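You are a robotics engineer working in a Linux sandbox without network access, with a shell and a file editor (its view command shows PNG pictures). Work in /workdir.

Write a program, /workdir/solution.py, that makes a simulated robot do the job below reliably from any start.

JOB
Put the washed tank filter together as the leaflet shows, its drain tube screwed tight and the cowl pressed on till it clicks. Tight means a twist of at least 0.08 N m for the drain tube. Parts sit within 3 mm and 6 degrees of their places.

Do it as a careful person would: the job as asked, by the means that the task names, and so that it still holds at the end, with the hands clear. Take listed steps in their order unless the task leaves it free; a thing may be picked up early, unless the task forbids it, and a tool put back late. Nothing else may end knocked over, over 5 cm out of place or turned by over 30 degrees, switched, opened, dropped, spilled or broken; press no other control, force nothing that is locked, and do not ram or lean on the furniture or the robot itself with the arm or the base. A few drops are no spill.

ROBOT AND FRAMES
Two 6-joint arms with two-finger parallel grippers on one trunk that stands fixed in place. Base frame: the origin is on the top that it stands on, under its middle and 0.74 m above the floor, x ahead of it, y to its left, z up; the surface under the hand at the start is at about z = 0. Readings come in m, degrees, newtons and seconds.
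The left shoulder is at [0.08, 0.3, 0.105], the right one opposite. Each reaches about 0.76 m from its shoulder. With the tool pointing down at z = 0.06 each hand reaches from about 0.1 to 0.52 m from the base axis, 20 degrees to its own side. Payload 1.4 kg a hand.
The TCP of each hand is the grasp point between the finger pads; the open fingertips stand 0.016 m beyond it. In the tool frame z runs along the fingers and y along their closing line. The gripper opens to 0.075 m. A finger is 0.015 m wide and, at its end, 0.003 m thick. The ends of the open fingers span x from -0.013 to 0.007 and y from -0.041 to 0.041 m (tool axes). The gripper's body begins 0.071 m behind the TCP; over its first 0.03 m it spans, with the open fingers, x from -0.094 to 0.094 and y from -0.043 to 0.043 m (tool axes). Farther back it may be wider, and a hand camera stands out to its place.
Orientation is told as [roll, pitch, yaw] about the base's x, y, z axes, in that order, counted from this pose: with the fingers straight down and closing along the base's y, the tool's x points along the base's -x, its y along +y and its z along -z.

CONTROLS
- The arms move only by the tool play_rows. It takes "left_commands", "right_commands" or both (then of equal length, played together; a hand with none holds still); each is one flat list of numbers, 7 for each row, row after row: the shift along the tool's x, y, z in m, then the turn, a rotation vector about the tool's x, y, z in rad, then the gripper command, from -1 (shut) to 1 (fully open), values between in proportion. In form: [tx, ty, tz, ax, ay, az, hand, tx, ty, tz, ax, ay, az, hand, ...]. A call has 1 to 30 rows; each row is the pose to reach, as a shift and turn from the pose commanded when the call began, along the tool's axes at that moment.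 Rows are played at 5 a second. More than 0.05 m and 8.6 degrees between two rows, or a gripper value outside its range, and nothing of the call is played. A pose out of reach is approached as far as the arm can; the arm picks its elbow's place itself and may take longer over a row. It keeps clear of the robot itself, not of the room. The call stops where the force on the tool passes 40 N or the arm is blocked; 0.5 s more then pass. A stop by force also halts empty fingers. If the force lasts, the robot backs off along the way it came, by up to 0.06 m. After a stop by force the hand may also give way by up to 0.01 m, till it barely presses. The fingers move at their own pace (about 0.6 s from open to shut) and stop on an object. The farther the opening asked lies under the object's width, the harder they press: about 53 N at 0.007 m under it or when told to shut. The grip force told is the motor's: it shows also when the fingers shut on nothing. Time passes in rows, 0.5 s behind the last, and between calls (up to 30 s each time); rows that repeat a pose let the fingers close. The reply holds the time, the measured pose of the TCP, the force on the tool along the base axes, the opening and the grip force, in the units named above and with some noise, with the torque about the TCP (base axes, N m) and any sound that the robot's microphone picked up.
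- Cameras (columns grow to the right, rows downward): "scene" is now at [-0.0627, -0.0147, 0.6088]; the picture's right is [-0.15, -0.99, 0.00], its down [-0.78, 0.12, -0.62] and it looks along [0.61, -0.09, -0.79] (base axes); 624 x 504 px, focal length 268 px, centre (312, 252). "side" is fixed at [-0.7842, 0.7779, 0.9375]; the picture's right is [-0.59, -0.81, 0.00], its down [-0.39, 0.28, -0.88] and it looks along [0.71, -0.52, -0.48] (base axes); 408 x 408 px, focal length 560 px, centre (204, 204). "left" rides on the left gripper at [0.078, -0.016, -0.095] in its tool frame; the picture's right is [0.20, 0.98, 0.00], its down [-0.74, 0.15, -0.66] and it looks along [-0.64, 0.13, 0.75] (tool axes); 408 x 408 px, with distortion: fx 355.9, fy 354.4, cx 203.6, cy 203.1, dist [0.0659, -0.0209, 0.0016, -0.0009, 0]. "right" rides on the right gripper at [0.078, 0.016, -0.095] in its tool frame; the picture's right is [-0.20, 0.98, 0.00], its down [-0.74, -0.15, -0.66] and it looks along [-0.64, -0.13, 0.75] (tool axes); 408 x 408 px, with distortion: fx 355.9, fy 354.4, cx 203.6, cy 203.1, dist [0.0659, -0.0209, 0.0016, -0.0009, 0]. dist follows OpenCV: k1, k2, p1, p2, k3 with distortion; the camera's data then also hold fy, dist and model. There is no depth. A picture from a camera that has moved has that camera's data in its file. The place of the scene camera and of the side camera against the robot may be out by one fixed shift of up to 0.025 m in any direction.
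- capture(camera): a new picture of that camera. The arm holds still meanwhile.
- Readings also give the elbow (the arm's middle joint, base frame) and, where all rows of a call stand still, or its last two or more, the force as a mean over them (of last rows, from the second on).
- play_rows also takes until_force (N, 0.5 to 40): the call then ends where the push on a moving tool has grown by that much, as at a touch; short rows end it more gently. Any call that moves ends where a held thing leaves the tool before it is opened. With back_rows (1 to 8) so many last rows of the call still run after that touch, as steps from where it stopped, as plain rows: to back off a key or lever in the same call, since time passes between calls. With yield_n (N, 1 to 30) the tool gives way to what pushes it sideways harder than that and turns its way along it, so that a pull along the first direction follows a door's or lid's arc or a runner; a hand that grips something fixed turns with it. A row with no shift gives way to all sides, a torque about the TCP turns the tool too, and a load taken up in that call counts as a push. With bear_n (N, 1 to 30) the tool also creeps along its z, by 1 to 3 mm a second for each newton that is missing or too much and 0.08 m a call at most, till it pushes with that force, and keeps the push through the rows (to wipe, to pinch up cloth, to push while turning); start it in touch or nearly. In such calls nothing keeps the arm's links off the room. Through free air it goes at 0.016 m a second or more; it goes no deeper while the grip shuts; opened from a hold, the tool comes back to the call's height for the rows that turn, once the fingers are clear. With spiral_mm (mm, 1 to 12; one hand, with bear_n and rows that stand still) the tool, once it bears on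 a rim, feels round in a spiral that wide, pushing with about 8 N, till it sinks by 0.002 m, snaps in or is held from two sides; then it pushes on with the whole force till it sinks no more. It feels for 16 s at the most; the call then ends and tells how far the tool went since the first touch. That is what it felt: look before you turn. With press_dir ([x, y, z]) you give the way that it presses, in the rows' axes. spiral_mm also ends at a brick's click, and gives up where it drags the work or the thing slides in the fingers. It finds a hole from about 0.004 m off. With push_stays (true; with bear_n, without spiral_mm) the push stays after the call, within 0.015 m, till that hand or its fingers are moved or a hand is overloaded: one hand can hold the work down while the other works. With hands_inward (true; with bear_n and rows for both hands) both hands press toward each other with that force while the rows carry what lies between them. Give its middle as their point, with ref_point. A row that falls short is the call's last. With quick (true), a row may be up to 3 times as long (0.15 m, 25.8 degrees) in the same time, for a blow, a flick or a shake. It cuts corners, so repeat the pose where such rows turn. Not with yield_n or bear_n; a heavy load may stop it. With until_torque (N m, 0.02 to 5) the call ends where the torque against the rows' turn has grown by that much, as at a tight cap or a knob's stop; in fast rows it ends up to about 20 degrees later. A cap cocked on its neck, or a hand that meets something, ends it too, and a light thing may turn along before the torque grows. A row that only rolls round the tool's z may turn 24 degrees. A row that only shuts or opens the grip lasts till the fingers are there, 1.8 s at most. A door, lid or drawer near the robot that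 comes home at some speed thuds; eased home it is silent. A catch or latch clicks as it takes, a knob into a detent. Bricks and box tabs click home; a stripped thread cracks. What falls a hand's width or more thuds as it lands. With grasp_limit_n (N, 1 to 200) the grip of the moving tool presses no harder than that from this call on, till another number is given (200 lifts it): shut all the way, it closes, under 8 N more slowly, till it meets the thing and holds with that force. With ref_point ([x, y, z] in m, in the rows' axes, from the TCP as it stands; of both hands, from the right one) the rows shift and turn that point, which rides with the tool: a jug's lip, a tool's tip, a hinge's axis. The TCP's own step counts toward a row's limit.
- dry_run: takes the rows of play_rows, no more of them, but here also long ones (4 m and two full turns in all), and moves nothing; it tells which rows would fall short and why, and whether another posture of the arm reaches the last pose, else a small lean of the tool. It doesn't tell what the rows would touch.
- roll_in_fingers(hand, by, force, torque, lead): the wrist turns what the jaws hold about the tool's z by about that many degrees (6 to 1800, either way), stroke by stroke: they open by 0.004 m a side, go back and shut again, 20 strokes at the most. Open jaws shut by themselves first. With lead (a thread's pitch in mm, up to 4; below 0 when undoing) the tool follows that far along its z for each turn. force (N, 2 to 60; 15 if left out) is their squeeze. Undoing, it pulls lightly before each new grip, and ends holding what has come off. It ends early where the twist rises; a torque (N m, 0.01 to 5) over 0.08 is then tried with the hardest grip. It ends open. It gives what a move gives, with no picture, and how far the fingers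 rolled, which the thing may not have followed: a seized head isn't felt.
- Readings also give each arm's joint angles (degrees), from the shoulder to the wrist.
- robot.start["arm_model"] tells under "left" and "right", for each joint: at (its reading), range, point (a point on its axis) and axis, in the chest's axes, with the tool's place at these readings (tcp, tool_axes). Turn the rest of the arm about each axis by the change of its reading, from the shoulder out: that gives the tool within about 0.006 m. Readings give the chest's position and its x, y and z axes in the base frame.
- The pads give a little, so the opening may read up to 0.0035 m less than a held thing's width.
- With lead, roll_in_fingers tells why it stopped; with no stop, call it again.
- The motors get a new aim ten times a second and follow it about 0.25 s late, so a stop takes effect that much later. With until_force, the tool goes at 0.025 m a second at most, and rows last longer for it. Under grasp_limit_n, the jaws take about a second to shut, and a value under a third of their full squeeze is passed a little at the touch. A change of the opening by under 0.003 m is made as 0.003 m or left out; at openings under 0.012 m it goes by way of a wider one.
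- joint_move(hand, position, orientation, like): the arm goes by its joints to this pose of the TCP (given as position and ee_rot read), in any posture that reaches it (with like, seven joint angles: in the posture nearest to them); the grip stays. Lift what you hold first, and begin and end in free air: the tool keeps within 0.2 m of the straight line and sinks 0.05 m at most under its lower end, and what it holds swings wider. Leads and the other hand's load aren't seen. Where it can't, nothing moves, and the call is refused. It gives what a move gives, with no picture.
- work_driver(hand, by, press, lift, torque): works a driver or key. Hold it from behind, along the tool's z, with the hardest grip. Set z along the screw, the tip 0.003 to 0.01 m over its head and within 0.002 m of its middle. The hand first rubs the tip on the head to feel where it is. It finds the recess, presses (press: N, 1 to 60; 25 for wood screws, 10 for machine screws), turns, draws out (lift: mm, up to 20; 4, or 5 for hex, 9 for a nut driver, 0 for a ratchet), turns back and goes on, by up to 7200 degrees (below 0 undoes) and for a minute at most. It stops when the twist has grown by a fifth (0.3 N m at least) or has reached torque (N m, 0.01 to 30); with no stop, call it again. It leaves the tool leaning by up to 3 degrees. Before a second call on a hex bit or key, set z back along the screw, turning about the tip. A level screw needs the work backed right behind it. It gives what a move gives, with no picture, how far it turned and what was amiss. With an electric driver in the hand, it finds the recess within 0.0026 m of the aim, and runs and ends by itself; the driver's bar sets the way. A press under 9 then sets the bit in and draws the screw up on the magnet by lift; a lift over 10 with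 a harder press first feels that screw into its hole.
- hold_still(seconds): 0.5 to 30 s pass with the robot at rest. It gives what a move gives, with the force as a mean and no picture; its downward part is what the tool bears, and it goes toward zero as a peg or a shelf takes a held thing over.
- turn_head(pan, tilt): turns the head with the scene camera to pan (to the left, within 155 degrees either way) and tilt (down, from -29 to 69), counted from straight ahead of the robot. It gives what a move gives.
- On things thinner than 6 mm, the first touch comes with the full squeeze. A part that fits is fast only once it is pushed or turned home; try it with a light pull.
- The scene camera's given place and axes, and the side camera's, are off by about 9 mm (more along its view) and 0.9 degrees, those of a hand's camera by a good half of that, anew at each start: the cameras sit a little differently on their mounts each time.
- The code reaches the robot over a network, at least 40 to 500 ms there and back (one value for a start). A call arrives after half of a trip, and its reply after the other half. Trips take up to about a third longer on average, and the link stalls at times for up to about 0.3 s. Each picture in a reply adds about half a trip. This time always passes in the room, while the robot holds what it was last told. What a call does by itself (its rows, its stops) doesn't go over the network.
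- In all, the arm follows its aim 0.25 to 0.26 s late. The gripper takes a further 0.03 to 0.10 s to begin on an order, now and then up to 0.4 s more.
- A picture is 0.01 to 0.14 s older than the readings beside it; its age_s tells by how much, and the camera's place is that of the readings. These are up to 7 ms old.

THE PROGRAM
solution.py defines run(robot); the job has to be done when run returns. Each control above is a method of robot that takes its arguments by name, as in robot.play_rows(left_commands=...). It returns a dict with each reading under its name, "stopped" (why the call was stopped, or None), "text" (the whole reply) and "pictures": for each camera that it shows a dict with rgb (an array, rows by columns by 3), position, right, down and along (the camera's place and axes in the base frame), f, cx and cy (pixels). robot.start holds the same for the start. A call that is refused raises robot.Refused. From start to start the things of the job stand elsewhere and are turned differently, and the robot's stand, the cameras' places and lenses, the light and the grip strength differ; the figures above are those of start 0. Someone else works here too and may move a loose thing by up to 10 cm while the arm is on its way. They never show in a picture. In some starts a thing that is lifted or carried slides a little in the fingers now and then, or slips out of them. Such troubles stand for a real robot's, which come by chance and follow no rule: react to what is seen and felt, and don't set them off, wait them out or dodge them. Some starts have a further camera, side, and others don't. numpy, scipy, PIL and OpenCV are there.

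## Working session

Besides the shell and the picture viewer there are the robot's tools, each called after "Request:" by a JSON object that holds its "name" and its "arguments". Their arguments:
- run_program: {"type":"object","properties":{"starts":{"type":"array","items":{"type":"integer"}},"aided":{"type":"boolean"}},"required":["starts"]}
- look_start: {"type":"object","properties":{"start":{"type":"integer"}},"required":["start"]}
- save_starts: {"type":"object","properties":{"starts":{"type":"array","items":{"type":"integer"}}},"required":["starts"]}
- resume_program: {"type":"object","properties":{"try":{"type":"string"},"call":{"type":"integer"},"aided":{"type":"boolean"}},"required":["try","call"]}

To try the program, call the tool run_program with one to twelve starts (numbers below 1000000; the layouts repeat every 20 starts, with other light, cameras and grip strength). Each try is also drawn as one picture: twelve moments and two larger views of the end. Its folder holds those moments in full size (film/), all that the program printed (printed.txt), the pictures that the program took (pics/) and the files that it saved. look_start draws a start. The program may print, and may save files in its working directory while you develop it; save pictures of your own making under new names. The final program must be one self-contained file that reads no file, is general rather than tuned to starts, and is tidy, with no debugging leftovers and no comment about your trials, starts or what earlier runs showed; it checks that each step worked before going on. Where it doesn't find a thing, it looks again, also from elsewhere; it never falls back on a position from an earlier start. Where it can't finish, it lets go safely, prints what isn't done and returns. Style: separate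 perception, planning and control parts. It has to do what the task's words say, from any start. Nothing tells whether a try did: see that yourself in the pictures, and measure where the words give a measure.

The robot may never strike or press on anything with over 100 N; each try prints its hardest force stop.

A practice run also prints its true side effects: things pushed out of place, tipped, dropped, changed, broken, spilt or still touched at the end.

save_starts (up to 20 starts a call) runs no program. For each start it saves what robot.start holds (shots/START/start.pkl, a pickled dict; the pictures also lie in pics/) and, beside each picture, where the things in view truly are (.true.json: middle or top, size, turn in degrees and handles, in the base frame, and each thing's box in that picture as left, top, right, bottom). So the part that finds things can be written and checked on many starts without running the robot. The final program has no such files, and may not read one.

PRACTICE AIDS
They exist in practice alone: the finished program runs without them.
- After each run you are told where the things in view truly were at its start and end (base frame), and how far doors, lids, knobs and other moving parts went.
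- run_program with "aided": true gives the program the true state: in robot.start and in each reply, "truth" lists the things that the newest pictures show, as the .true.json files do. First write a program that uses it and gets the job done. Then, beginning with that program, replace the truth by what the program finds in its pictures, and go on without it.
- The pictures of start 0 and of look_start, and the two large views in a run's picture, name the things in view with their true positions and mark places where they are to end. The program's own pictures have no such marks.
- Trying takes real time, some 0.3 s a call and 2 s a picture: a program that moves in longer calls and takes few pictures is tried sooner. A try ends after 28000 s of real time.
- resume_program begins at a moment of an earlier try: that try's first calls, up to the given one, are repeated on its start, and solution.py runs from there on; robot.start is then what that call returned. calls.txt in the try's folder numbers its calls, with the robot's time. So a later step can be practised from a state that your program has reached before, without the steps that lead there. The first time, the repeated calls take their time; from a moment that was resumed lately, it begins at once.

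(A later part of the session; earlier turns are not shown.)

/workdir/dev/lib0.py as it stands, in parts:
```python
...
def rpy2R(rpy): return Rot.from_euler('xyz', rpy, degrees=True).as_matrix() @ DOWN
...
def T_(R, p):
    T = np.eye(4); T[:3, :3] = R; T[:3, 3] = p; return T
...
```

Request:
{"name": "run_program", "arguments": {"starts": [5], "aided": true}}

```text
start 5: the program ran to its end; ended at 43 s after 52 calls; force stops 0; side effects: none; picture: runs/005_start5/film.png
truly, at the start (base frame, m): sump seal middle [0.273, -0.03, 0.013], turned 90.0 degrees; mesh filter middle [0.375, -0.132, 0.043], turned 90.0 degrees; crumb basket middle [0.273, -0.132, 0.034], turned 90.0 degrees; drain tube middle [0.383, -0.018, 0.077], turned 90.0 degrees; tube cowl middle [0.325, -0.075, 0.021], turned 90.0 degrees; filter sump middle [0.325, 0.13, 0.014], turned -90.0 degrees; blue filter board middle [0.325, -0.08, 0.014], turned -90.0 degrees; leaflet middle [0.573, 0.089, 0.133], turned -83.0 degrees; amber water glass middle [0.348, -0.584, 0.041], turned 90.0 degrees; wash jet middle [0.326, 0.6, 0.023], turned 90.0 degrees; wash jet middle [0.264, 0.6, 0.023], turned 90.0 degrees; blue jet board middle [0.295, 0.63, 0.01], turned -90.0 degrees; wash jet middle [0.202, 0.6, 0.023], turned 90.0 degrees; wash jet middle [0.326, 0.66, 0.023], turned 90.0 degrees; green water glass middle [0.152, -0.584, 0.044], turned 90.0 degrees; drive jet middle [0.264, 0.66, 0.023], turned 90.0 degrees
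truly, at the end (base frame, m): 
4  0. ] q [37.8, 15.3, 0.0, 97.6, 76.7, 89.8, 2.7] F [-1.8, -0.8, 0.0] gap 0.0749 0.0
right err mm [0.  0.  0.2] deg [ 0.2  0.1 -0.4] q [52.0, 22.1, 0.0, 79.2, 78.6, 89.8, 2.3] F [-1.2, -3.6, -1.2] gap 0.0749 0.1
right err mm [-0.6  1.2  3.2] deg [ 0.3  0.  -0.1] q [51.6, 26.6, 0.0, 85.8, 67.4, 89.8, 1.7] F [-0.1, 0.6, 0.9] gap 0.0749 0.0
right err mm [-1.9  0.2 -3.7] deg [-0.2  0.7 -0. ] q [45.6, 25.2, 0.0, 78.0, 77.4, 89.6, -4.3] F [1.5, 1.9, -0.8] gap 0.0749 0.1
right err mm [-0.1 -0.2  0.1] deg [ 0.2 -0.3  0.4] q [29.0, 25.4, 0.0, 74.5, 79.8, 90.0, -1.4] F [-3.1, -1.1, -1.2] gap 0.0749 0.1
right err mm [0.7 0.  0. ] deg [-0.2  0.3  0.1] q [30.2, -4.9, 0.0, 91.9, 73.3, 90.0, 0.1] F [1.5, 0.3, 0.5] gap 0.0749 0.0
right err mm [ 0.9 -0.3 -0.1] deg [-0.2  0.3  0.1] q [30.1, -4.9, 0.0, 91.9, 73.3, 90.0, 0.0] F [0.5, -1.0, 0.3] gap 0.0562 0.0
right err mm [ 0.3 -0.4 -0.1] deg [-0.2 -0.   0. ] q [30.2, -5.2, 0.0, 92.2, 73.1, 90.2, 0.1] F [2.3, 0.6, 1.8] gap 0.0382 0.1
right err mm [ 0.3 -0.2 -0.2] deg [-0.1  0.   0.2] q [30.3, -5.2, 0.0, 92.2, 73.1, 90.2, 0.1] F [0.0, -0.9, -0.8] gap 0.0191 0.1
right err mm [ 0.4 -0.4 -0.2] deg [-0.1  0.   0.1] q [30.2, -5.2, 0.0, 92.2, 73.1, 90.2, 0.1] F [0.3, -0.2, -0.1] gap 0.0 41.8
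right err mm [ 0.4 -0.3 -0.2] deg [-0.1  0.   0.1] q [30.2, -5.2, 0.0, 92.2, 73.1, 90.2, 0.1] F [-0.5, 0.0, 0.1] gap 0.0749 0.0
left err mm [-0.6  1.   0. ] deg [0.1 0.8 0.8] q [12.0, -4.7, 0.0, 102.5, 73.1, 88.7, -7.1] F [3.0, -0.3, 2.6] gap 0.0749 0.0
left err mm [ 0.3  0.4 -0.4] deg [-0.3 -0.1 -0. ] q [32.4, 12.2, 0.0, 89.9, 77.6, 89.8, 0.4] F [-2.3, 1.8, -1.0] gap 0.0749 0.0
left err mm [ 0.7 -1.   2.8] deg [-0.4 -0.2  0.1] q [32.3, 17.7, 0.0, 91.3, 70.6, 89.8, 0.4] F [0.4, 0.3, 1.0] gap 0.0749 0.1
left err mm [0.5 0.1 2.4] deg [-0.3 -0.1  0.1] q [32.4, 20.4, 0.0, 95.9, 63.4, 89.8, 0.5] F [0.5, 0.2, 1.5] gap 0.0749 0.2
left err mm [-0.3  0.1  0.6] deg [-0.4 -0.3  0.1] q [32.5, 34.2, 0.0, 78.9, 81.3, 89.7, 0.4] F [-3.4, 1.9, -0.4] gap 0.0749 0.0
left err mm [ 0.4  0.4 -0.3] deg [0.3 0.4 0.1] q [33.7, -7.2, 0.0, 127.2, 35.6, 90.8, 1.6] F [1.2, -1.7, 0.7] gap 0.0749 0.1
left err mm [-0.8  1.  -1.5] deg [-0.1 -0.1 -0. ] q [33.7, -5.5, 0.0, 104.3, 61.1, 90.7, 1.7] F [-2.1, 1.7, -2.4] gap 0.0749 0.0
left err mm [-1.5  1.8 -0.4] deg [0.1 0.1 0.4] q [43.8, 4.2, 0.0, 97.0, 49.0, 89.6, -0.6] F [1.4, -1.5, 0.0] gap 0.0749 0.1
left err mm [-0.3 -1.3 -1.1] deg [0.4 0.2 0. ] q [43.9, -2.9, 0.0, 119.9, 18.3, 89.3, -0.9] F [-1.7, 2.1, -2.2] gap 0.0749 0.0
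```

```bash
cd /workdir; cat > tools/sheet.py <<'E'
import cv2,numpy as np,sys,glob,os
# usage: sheet.py rundir pattern cols scale [from to]
run,pat,cols,sc=sys.argv[1],sys.argv[2],int(sys.argv[3]),float(sys.argv[4])
fs=sorted(f for p in pat.split(',') for f in glob.glob(f'{run}/*{p}*.png')+glob.glob(f'{run}/pics/*{p}*.png')+glob.glob(f'{run}/*{p}*.jpg'))
if len(sys.argv)>5: fs=fs[int(sys.argv[5]):int(sys.argv[6])]
ims=[]
for f in fs:
    im=cv2.imread(f); w=int(408*sc); im=cv2.resize(im,(w,w),interpolation=cv2.INTER_CUBIC if sc>1 else cv2.INTER_AREA)
    cv2.putText(im,os.path.basename(f)[:-4],(5,18),0,0.55,(0,255,255),2); ims.append(im)
while len(ims)%cols: ims.append(np.zeros_like(ims[0]))
cv2.imwrite('/tmp/s.png',np.vstack([np.hstack(ims[i:i+cols]) for i in range(0,len(ims),cols)]))
print(len(fs))
E
python3 tools/sheet.py runs/005_start5 right 5 1; cp /tmp/s.png /tmp/s1.png; python3 tools/sheet.py runs/005_start5 left 4 1.2 1 9; ls runs/005_start5/pics | head -20
```

```text
15
8
000_left.json
000_left.png
000_right.json
000_right.png
000_scene.json
000_scene.png
000_side.json
000_side.png
002_scene.json
002_scene.png
005_right.json
005_right.png
007_right.json
007_right.png
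010_right.json
010_right.png
012_right.json
012_right.png
014_right.json
014_right.png
```

View /tmp/s1.png

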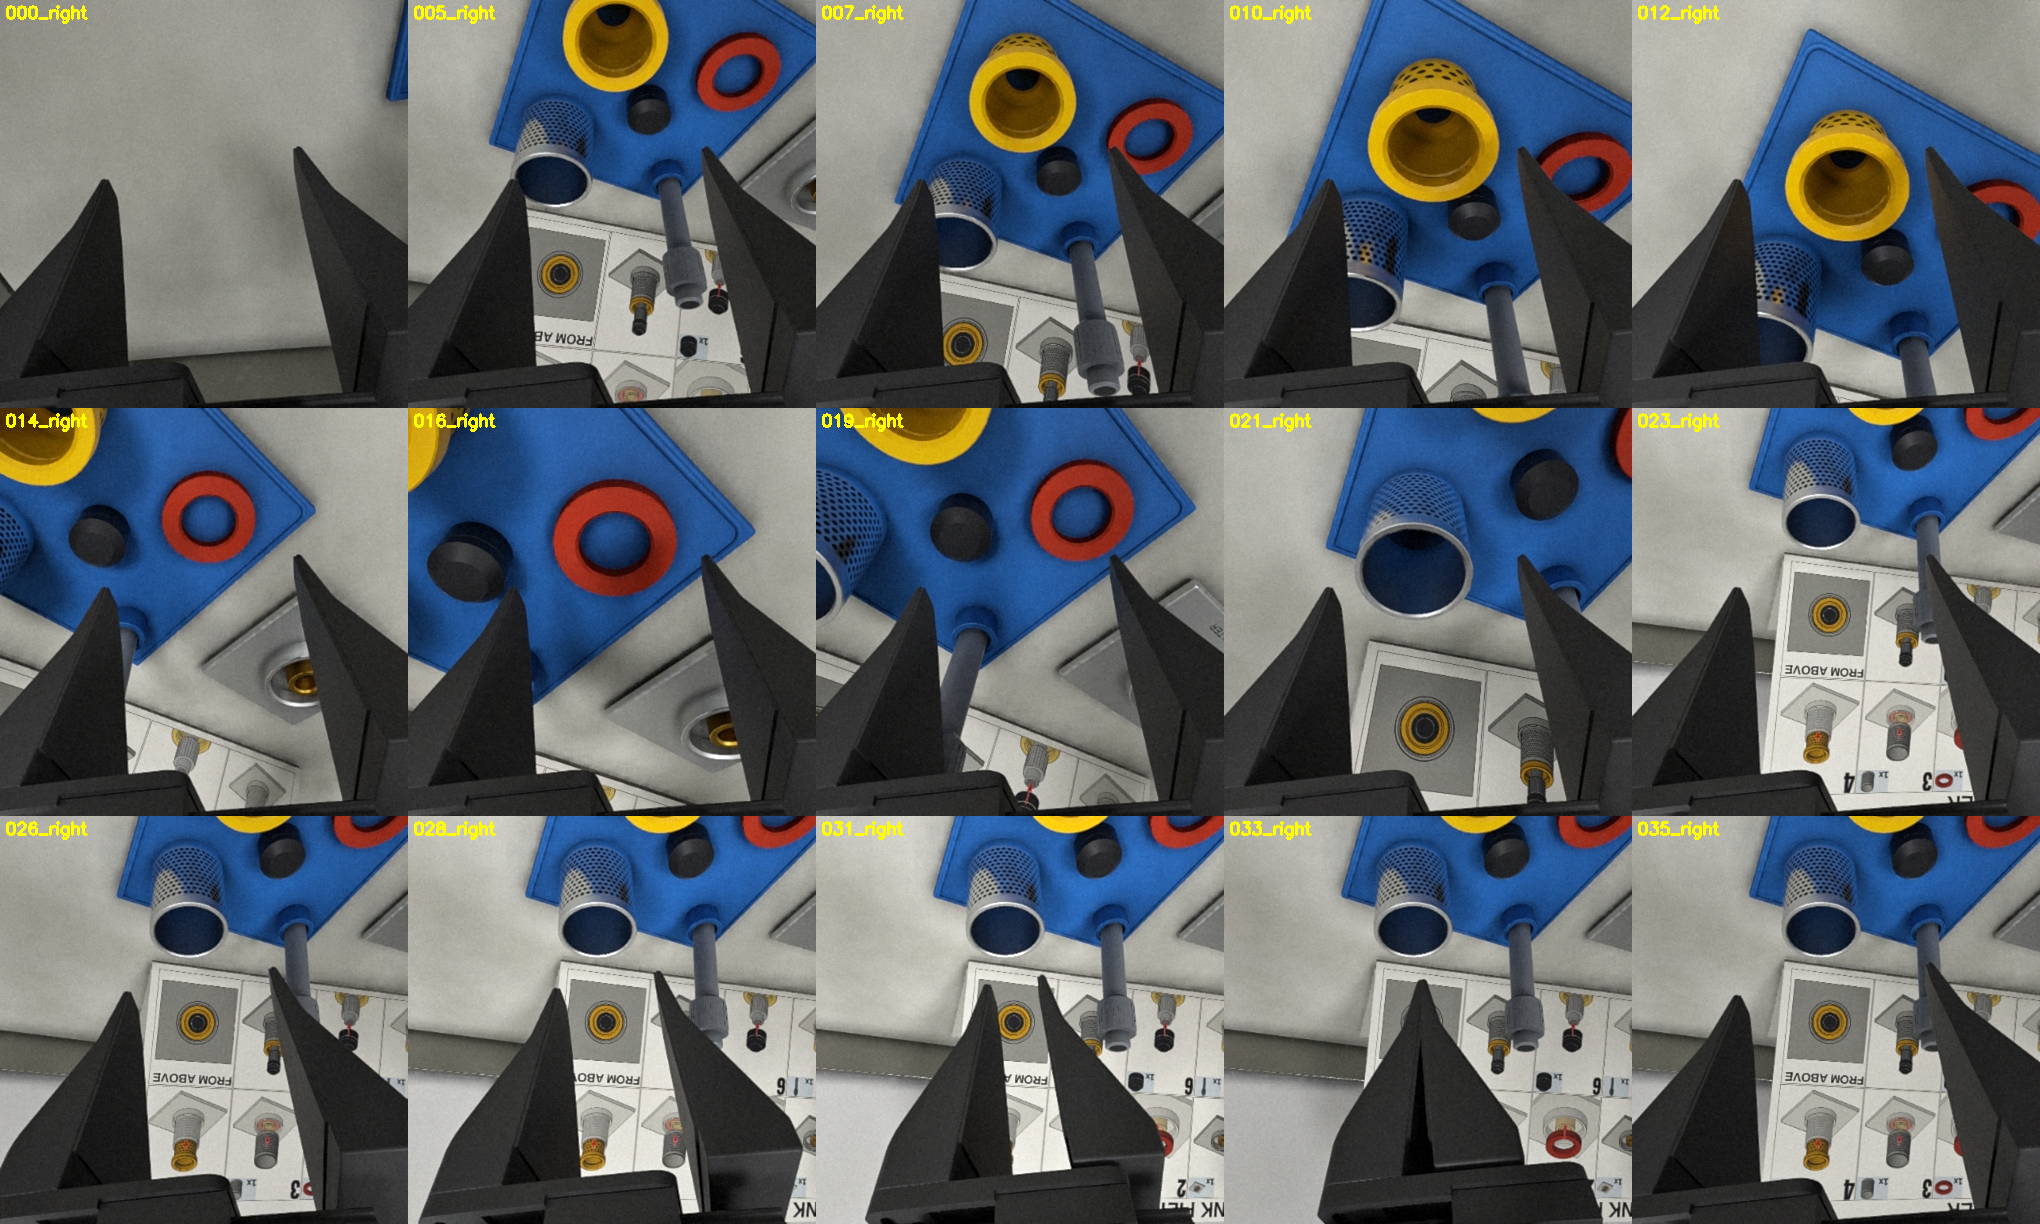

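View /tmp/s.png

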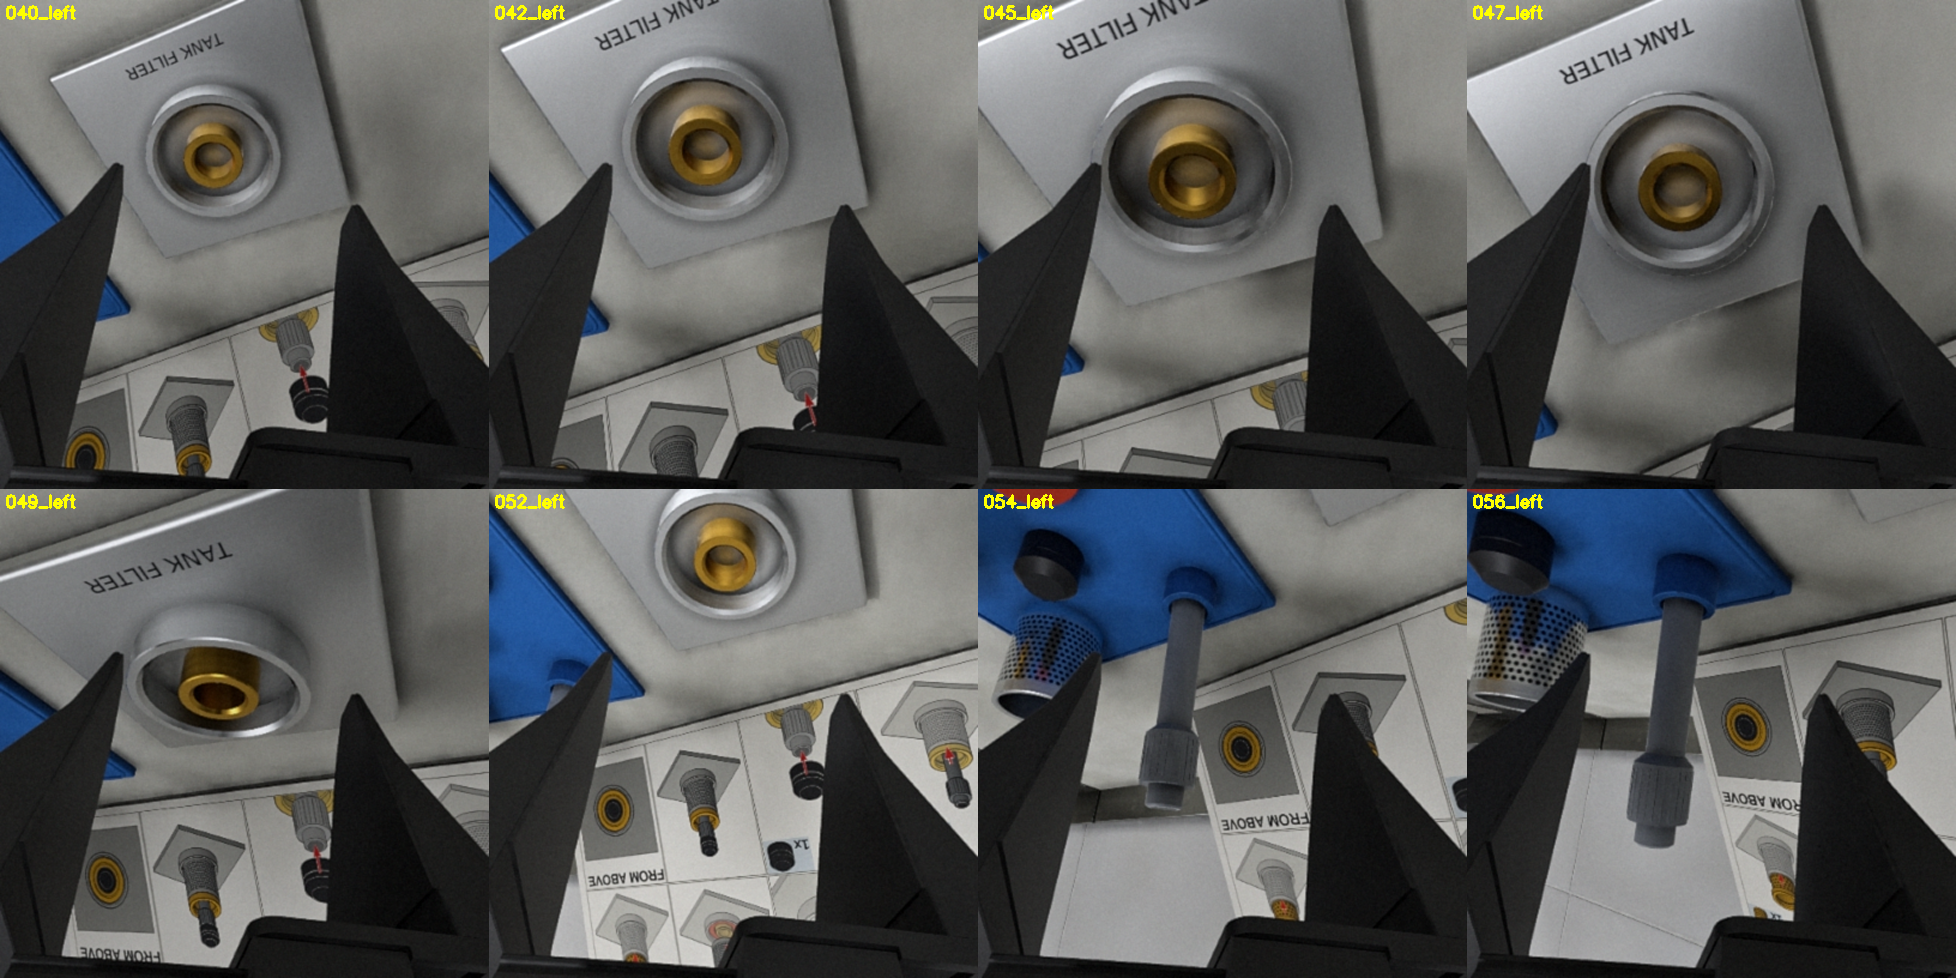

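```bash
cd /workdir; python3 - <<'E'
import cv2,numpy as np
P='runs/005_start5/pics/'
def c(f,x,y,h,s=4):
    im=cv2.imread(P+f+'.png')[y:y+h,x:x+h]
    return cv2.resize(im,(640,640),interpolation=cv2.INTER_CUBIC)
a=[c('045_left',85,45,190),c('049_left',85,75,190),c('010_right',130,45,170),c('021_right',110,55,170),c('016_right',10,50,270),c('056_left',70,40,270)]
cv2.imwrite('/tmp/s.png',np.vstack([np.hstack(a[:3]),np.hstack(a[3:])]))
E
head -40 runs/005_start5/printed.txt | cut -c1-200
```

```text
right err mm [ 0.1 -0.4 -0.1] deg [-0.1  0.3 -0.4] q [12.1, -4.3, 0.0, 97.7, 77.0, 88.7, -7.3] F [3.1, 0.1, 2.9] gap 0.0749 0.1
clock: 2.5
left_position: [0.3989, 0.2962, 0.1129]
left_ee_rot: [-0.3, 0.4, -0.1]
left_ft_force: [-0.1, 0.3, -0.7]
left_wrist_torque: [-0.01, 0.01, 0.01]
left_finger_gap: 0.0749
left_grip_force: 0.1
left_joint angles: [0.5, 25.2, 0.0, 76.5, 78.7, 89.7, 0.4]
left_elbow: [0.1922, 0.299, 0.3443]
right_position: [0.3001, -0.2504, 0.1699]
right_ee_rot: [0.0, -9.7, 19.6]
right_ft_force: [3.1, 0.1, 2.9]
right_wrist_torque: [-0.01, 0.09, -0.07]
right_finger_gap: 0.0749
right_grip_force: 0.1
right_joint angles: [12.1, -4.3, 0.0, 97.7, 77.0, 88.7, -7.3]
right_elbow: [0.06, -0.2999, 0.3682]
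chest position: [-0.0, -0.0002, 0.1051]
chest axes: [[1.0, 0.0, 0.0], [0.0, 1.0, 0.0], [0.0, 0.0, 1.0]]
head pan, tilt: [-0.1, 56.0]
right err mm [-0.6 -1.5 -0.5] deg [ 0.1  0.2 -0.2] q [37.2, 2.3, 0.0, 91.2, 76.6, 90.2, 2.4] F [-1.2, -2.4, -1.8] gap 0.0749 0.0
right err mm [ 1.  -1.5  0.3] deg [ 0.1 -0.2 -0.1] q [38.1, 9.0, 0.0, 91.4, 79.5, 90.0, 3.2] F [-4.8, -4.2, -4.2] gap 0.0749 0.0
right err mm [ 0.3 -0.6  2.6] deg [-0.  -0.1 -0.1] q [37.7, 9.7, 0.0, 101.4, 68.8, 90.1, 2.8] F [-0.1, 0.9, 0.4] gap 0.0749 0.1
right err mm [ 0.2 -1.4  0.4] deg [ 0.1 -0.4  0. ] q [37.8, 15.3, 0.0, 97.6, 76.7, 89.8, 2.7] F [-1.8, -0.8, 0.0] gap 0.0749 0.0
right err mm [0.  0.  0.2] deg [ 0.2  0.1 -0.4] q [52.0, 22.1, 0.0, 79.2, 78.6, 89.8, 2.3] F [-1.2, -3.6, -1.2] gap 0.0749 0.1
right err mm [-0.6  1.2  3.2] deg [ 0.3  0.  -0.1] q [51.6, 26.6, 0.0, 85.8, 67.4, 89.8, 1.7] F [-0.1, 0.6, 0.9] gap 0.0749 0.0
right err mm [-1.9  0.2 -3.7] deg [-0.2  0.7 -0. ] q [45.6, 25.2, 0.0, 78.0, 77.4, 89.6, -4.3] F [1.5, 1.9, -0.8] gap 0.0749 0.1
right err mm [-0.1 -0.2  0.1] deg [ 0.2 -0.3  0.4] q [29.0, 25.4, 0.0, 74.5, 79.8, 90.0, -1.4] F [-3.1, -1.1, -1.2] gap 0.0749 0.1
right err mm [0.7 0.  0. ] deg [-0.2  0.3  0.1] q [30.2, -4.9, 0.0, 91.9, 73.3, 90.0, 0.1] F [1.5, 0.3, 0.5] gap 0.0749 0.0
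right err mm [ 0.9 -0.3 -0.1] deg [-0.2  0.3  0.1] q [30.1, -4.9, 0.0, 91.9, 73.3, 90.0, 0.0] F [0.5, -1.0, 0.3] gap 0.0562 0.0
right err mm [ 0.3 -0.4 -0.1] deg [-0.2 -0.   0. ] q [30.2, -5.2, 0.0, 92.2, 73.1, 90.2, 0.1] F [2.3, 0.6, 1.8] gap 0.0382 0.1
right err mm [ 0.3 -0.2 -0.2] deg [-0.1  0.   0.2] q [30.3, -5.2, 0.0, 92.2, 73.1, 90.2, 0.1] F [0.0, -0.9, -0.8] gap 0.0191 0.1
right err mm [ 0.4 -0.4 -0.2] deg [-0.1  0.   0.1] q [30.2, -5.2, 0.0, 92.2, 73.1, 90.2, 0.1] F [0.3, -0.2, -0.1] gap 0.0 41.8
right err mm [ 0.4 -0.3 -0.2] deg [-0.1  0.   0.1] q [30.2, -5.2, 0.0, 92.2, 73.1, 90.2, 0.1] F [-0.5, 0.0, 0.1] gap 0.0749 0.0
left err mm [-0.6  1.   0. ] deg [0.1 0.8 0.8] q [12.0, -4.7, 0.0, 102.5, 73.1, 88.7, -7.1] F [3.0, -0.3, 2.6] gap 0.0749 0.0
left err mm [ 0.3  0.4 -0.4] deg [-0.3 -0.1 -0. ] q [32.4, 12.2, 0.0, 89.9, 77.6, 89.8, 0.4] F [-2.3, 1.8, -1.0] gap 0.0749 0.0
left err mm [ 0.7 -1.   2.8] deg [-0.4 -0.2  0.1] q [32.3, 17.7, 0.0, 91.3, 70.6, 89.8, 0.4] F [0.4, 0.3, 1.0] gap 0.0749 0.1
left err mm [0.5 0.1 2.4] deg [-0.3 -0.1  0.1] q [32.4, 20.4, 0.0, 95.9, 63.4, 89.8, 0.5] F [0.5, 0.2, 1.5] gap 0.0749 0.2
left err mm [-0.3  0.1  0.6] deg [-0.4 -0.3  0.1] q [32.5, 34.2, 0.0, 78.9, 81.3, 89.7, 0.4] F [-3.4, 1.9, -0.4] gap 0.0749 0.0
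```

View /tmp/s.png

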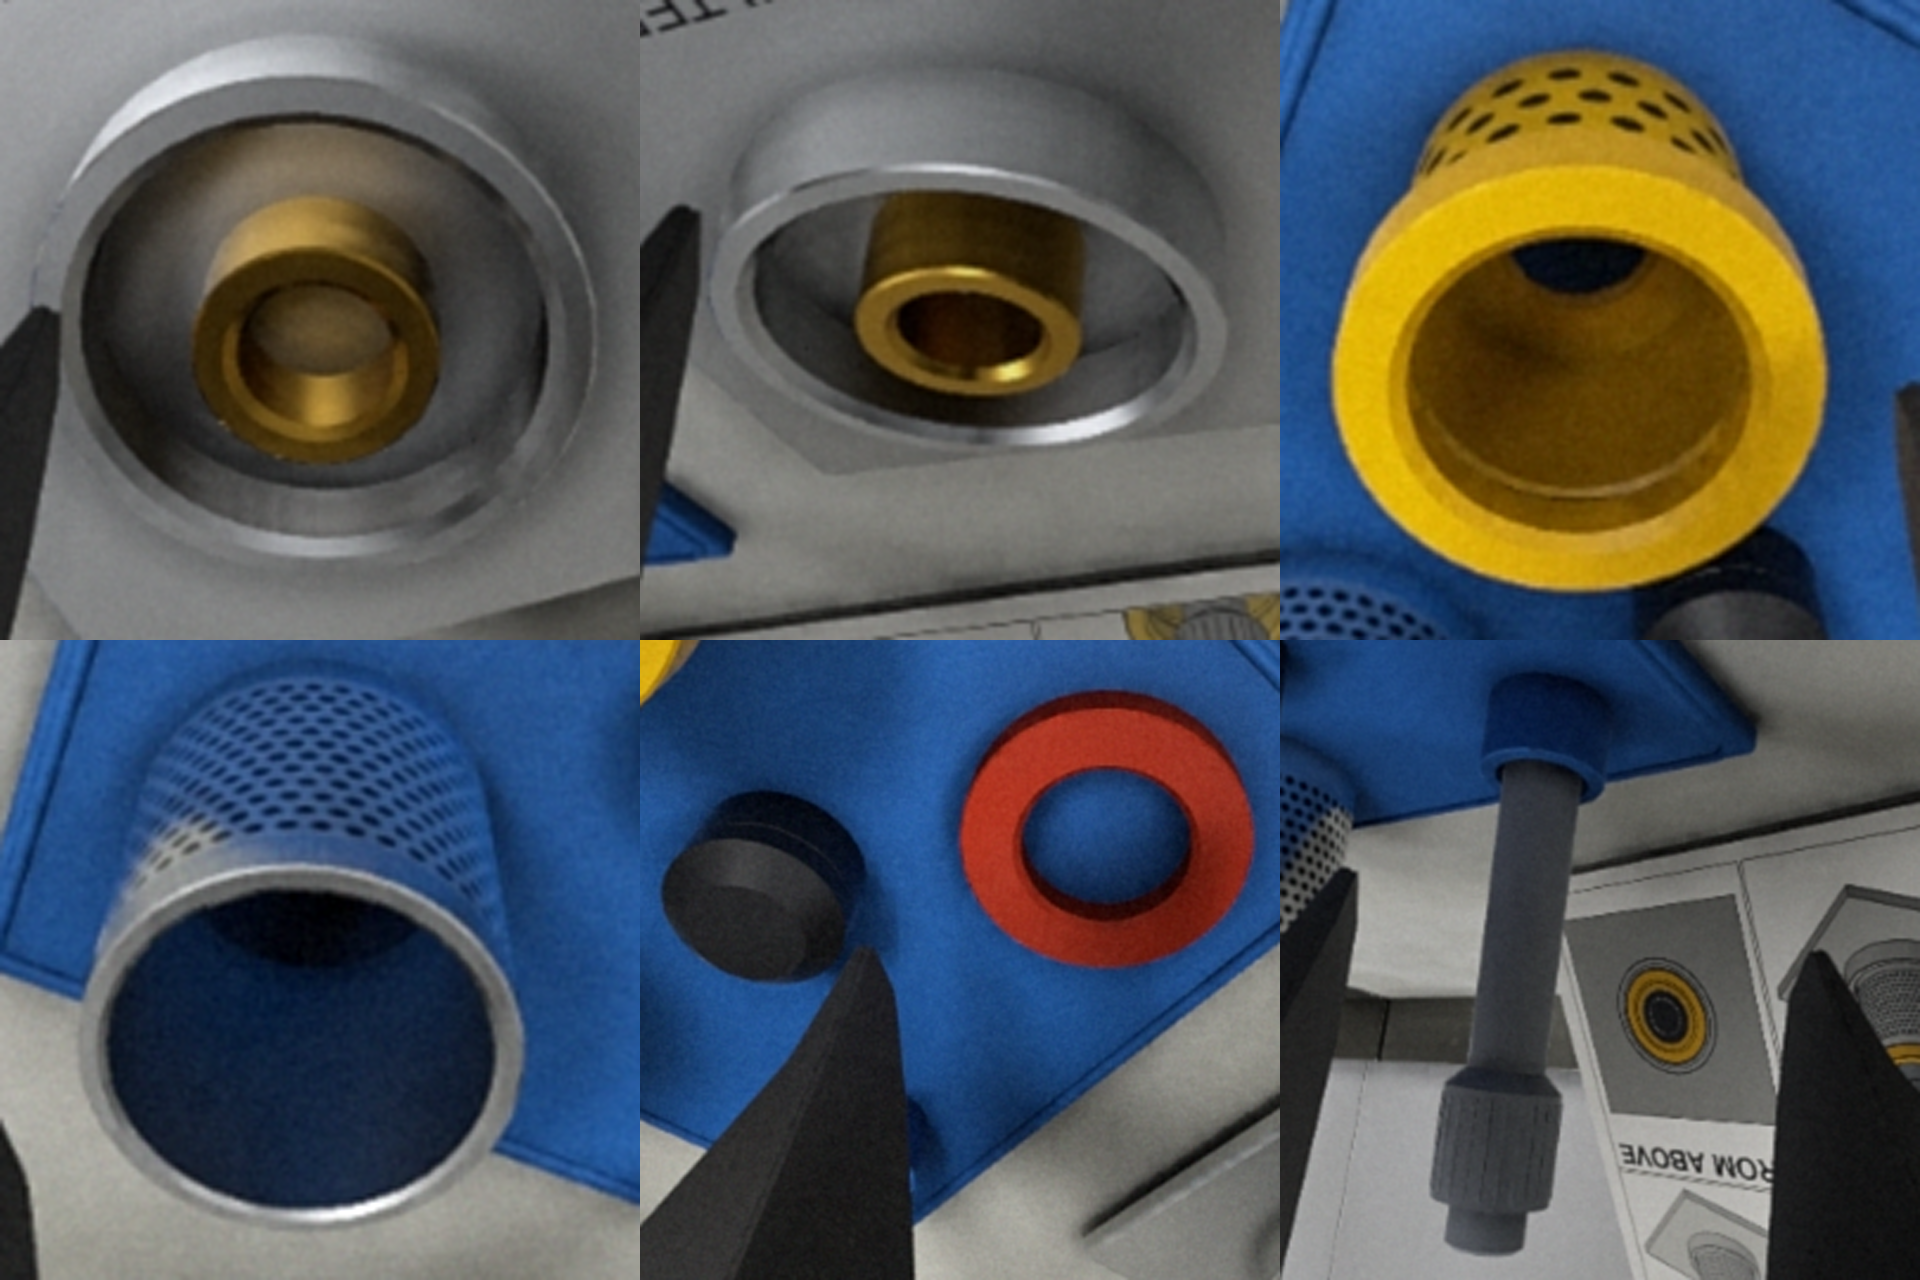

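```bash
cd /workdir; cat > dev/vis0.py <<'E'
import numpy as np, cv2, pickle
from scipy.spatial.transform import Rotation as Rot
from lib0 import *
class Cam:
    def __init__(s, pic):
        s.rgb = pic['rgb']; R = np.array([pic['right'], pic['down'], pic['along']]).T
        u, _, vt = np.linalg.svd(R); s.T = T_(u @ vt, pic['position'])
        s.f = np.array([pic['f'], pic.get('fy', pic['f'])]); s.c = np.array([pic['cx'], pic['cy']])
        s.k = np.array(pic.get('dist', [0] * 5), float)
    def pix(s, Pc):
        z = np.maximum(Pc[..., 2], 1e-3); x = Pc[..., 0] / z; y = Pc[..., 1] / z
        r2 = np.minimum(x * x + y * y, 1.5); k1, k2, p1, p2, k3 = s.k
        g = 1 + r2 * (k1 + r2 * (k2 + r2 * k3))
        return np.stack([x * g + 2 * p1 * x * y + p2 * (r2 + 2 * x * x), y * g + p1 * (r2 + 2 * y * y) + 2 * p2 * x * y], -1) * s.f + s.c
    def proj(s, P, T=None):
        T = s.T if T is None else T
        return s.pix((np.asarray(P) - T[:3, 3]) @ T[:3, :3])
    def rays(s, uv):
        K = np.array([[s.f[0], 0, s.c[0]], [0, s.f[1], s.c[1]], [0, 0, 1]])
        n = cv2.undistortPoints(np.asarray(uv, float).reshape(-1, 1, 2), K, s.k).reshape(-1, 2)
        return np.c_[n, np.ones(len(n))]
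def circ(c, r, z, n=72):
    a = np.linspace(0, 2 * np.pi, n, endpoint=False)
    return np.c_[c[0] + r * np.cos(a), c[1] + r * np.sin(a), np.full(n, z)]
def sq(c, h, z, n=30):
    t = np.linspace(-h, h, n, endpoint=False); o = np.full(n, h)
    P = np.vstack([np.c_[t, -o], np.c_[o, t], np.c_[-t, o], np.c_[-o, -t]]) + c
    return np.c_[P, np.full(len(P), z)]
E
cat > /tmp/t.py <<'E'
import sys; sys.path.insert(0,'dev')
from vis0 import *
L=pickle.load(open('runs/005_start5/log.pkl','rb'))
ims=[]
for i in (0,2,3,6,8,16,18,20):
    c=Cam(L[i]['pic']); im=c.rgb[:,:,::-1].copy()
    if im.shape[0]>408: im=im[96:,100:508].copy(); c.c-=[100,96]
    for P in [circ((.273,-.03),.029,.018),circ((.375,-.132),.029,.078),circ((.273,-.132),.029,.059),circ((.383,-.018),.01,.146),circ((.325,-.075),.012,.034),circ((.325,.13),.016,.028),sq((.325,.13),.065,.008),sq((.325,-.08),.1,.008),np.array([[-.003,.0375,.016],[-.003,-.0375,.016],[.007,.0375,.016],[.007,-.0375,.016]])@rpy2R(L[i]['read'].get(L[i]['cam']+'_ee_rot',[0,0,0])).T+L[i]['read'].get(L[i]['cam']+'_position',[0,0,0])]:
        for u,v in c.proj(P): cv2.circle(im,(int(u),int(v)),1,(0,255,0),-1)
    ims.append(im)
cv2.imwrite('/tmp/s.png',np.vstack([np.hstack(ims[:4]),np.hstack(ims[4:])]))
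E
python3 /tmp/t.py
```

```text
(no output)
```

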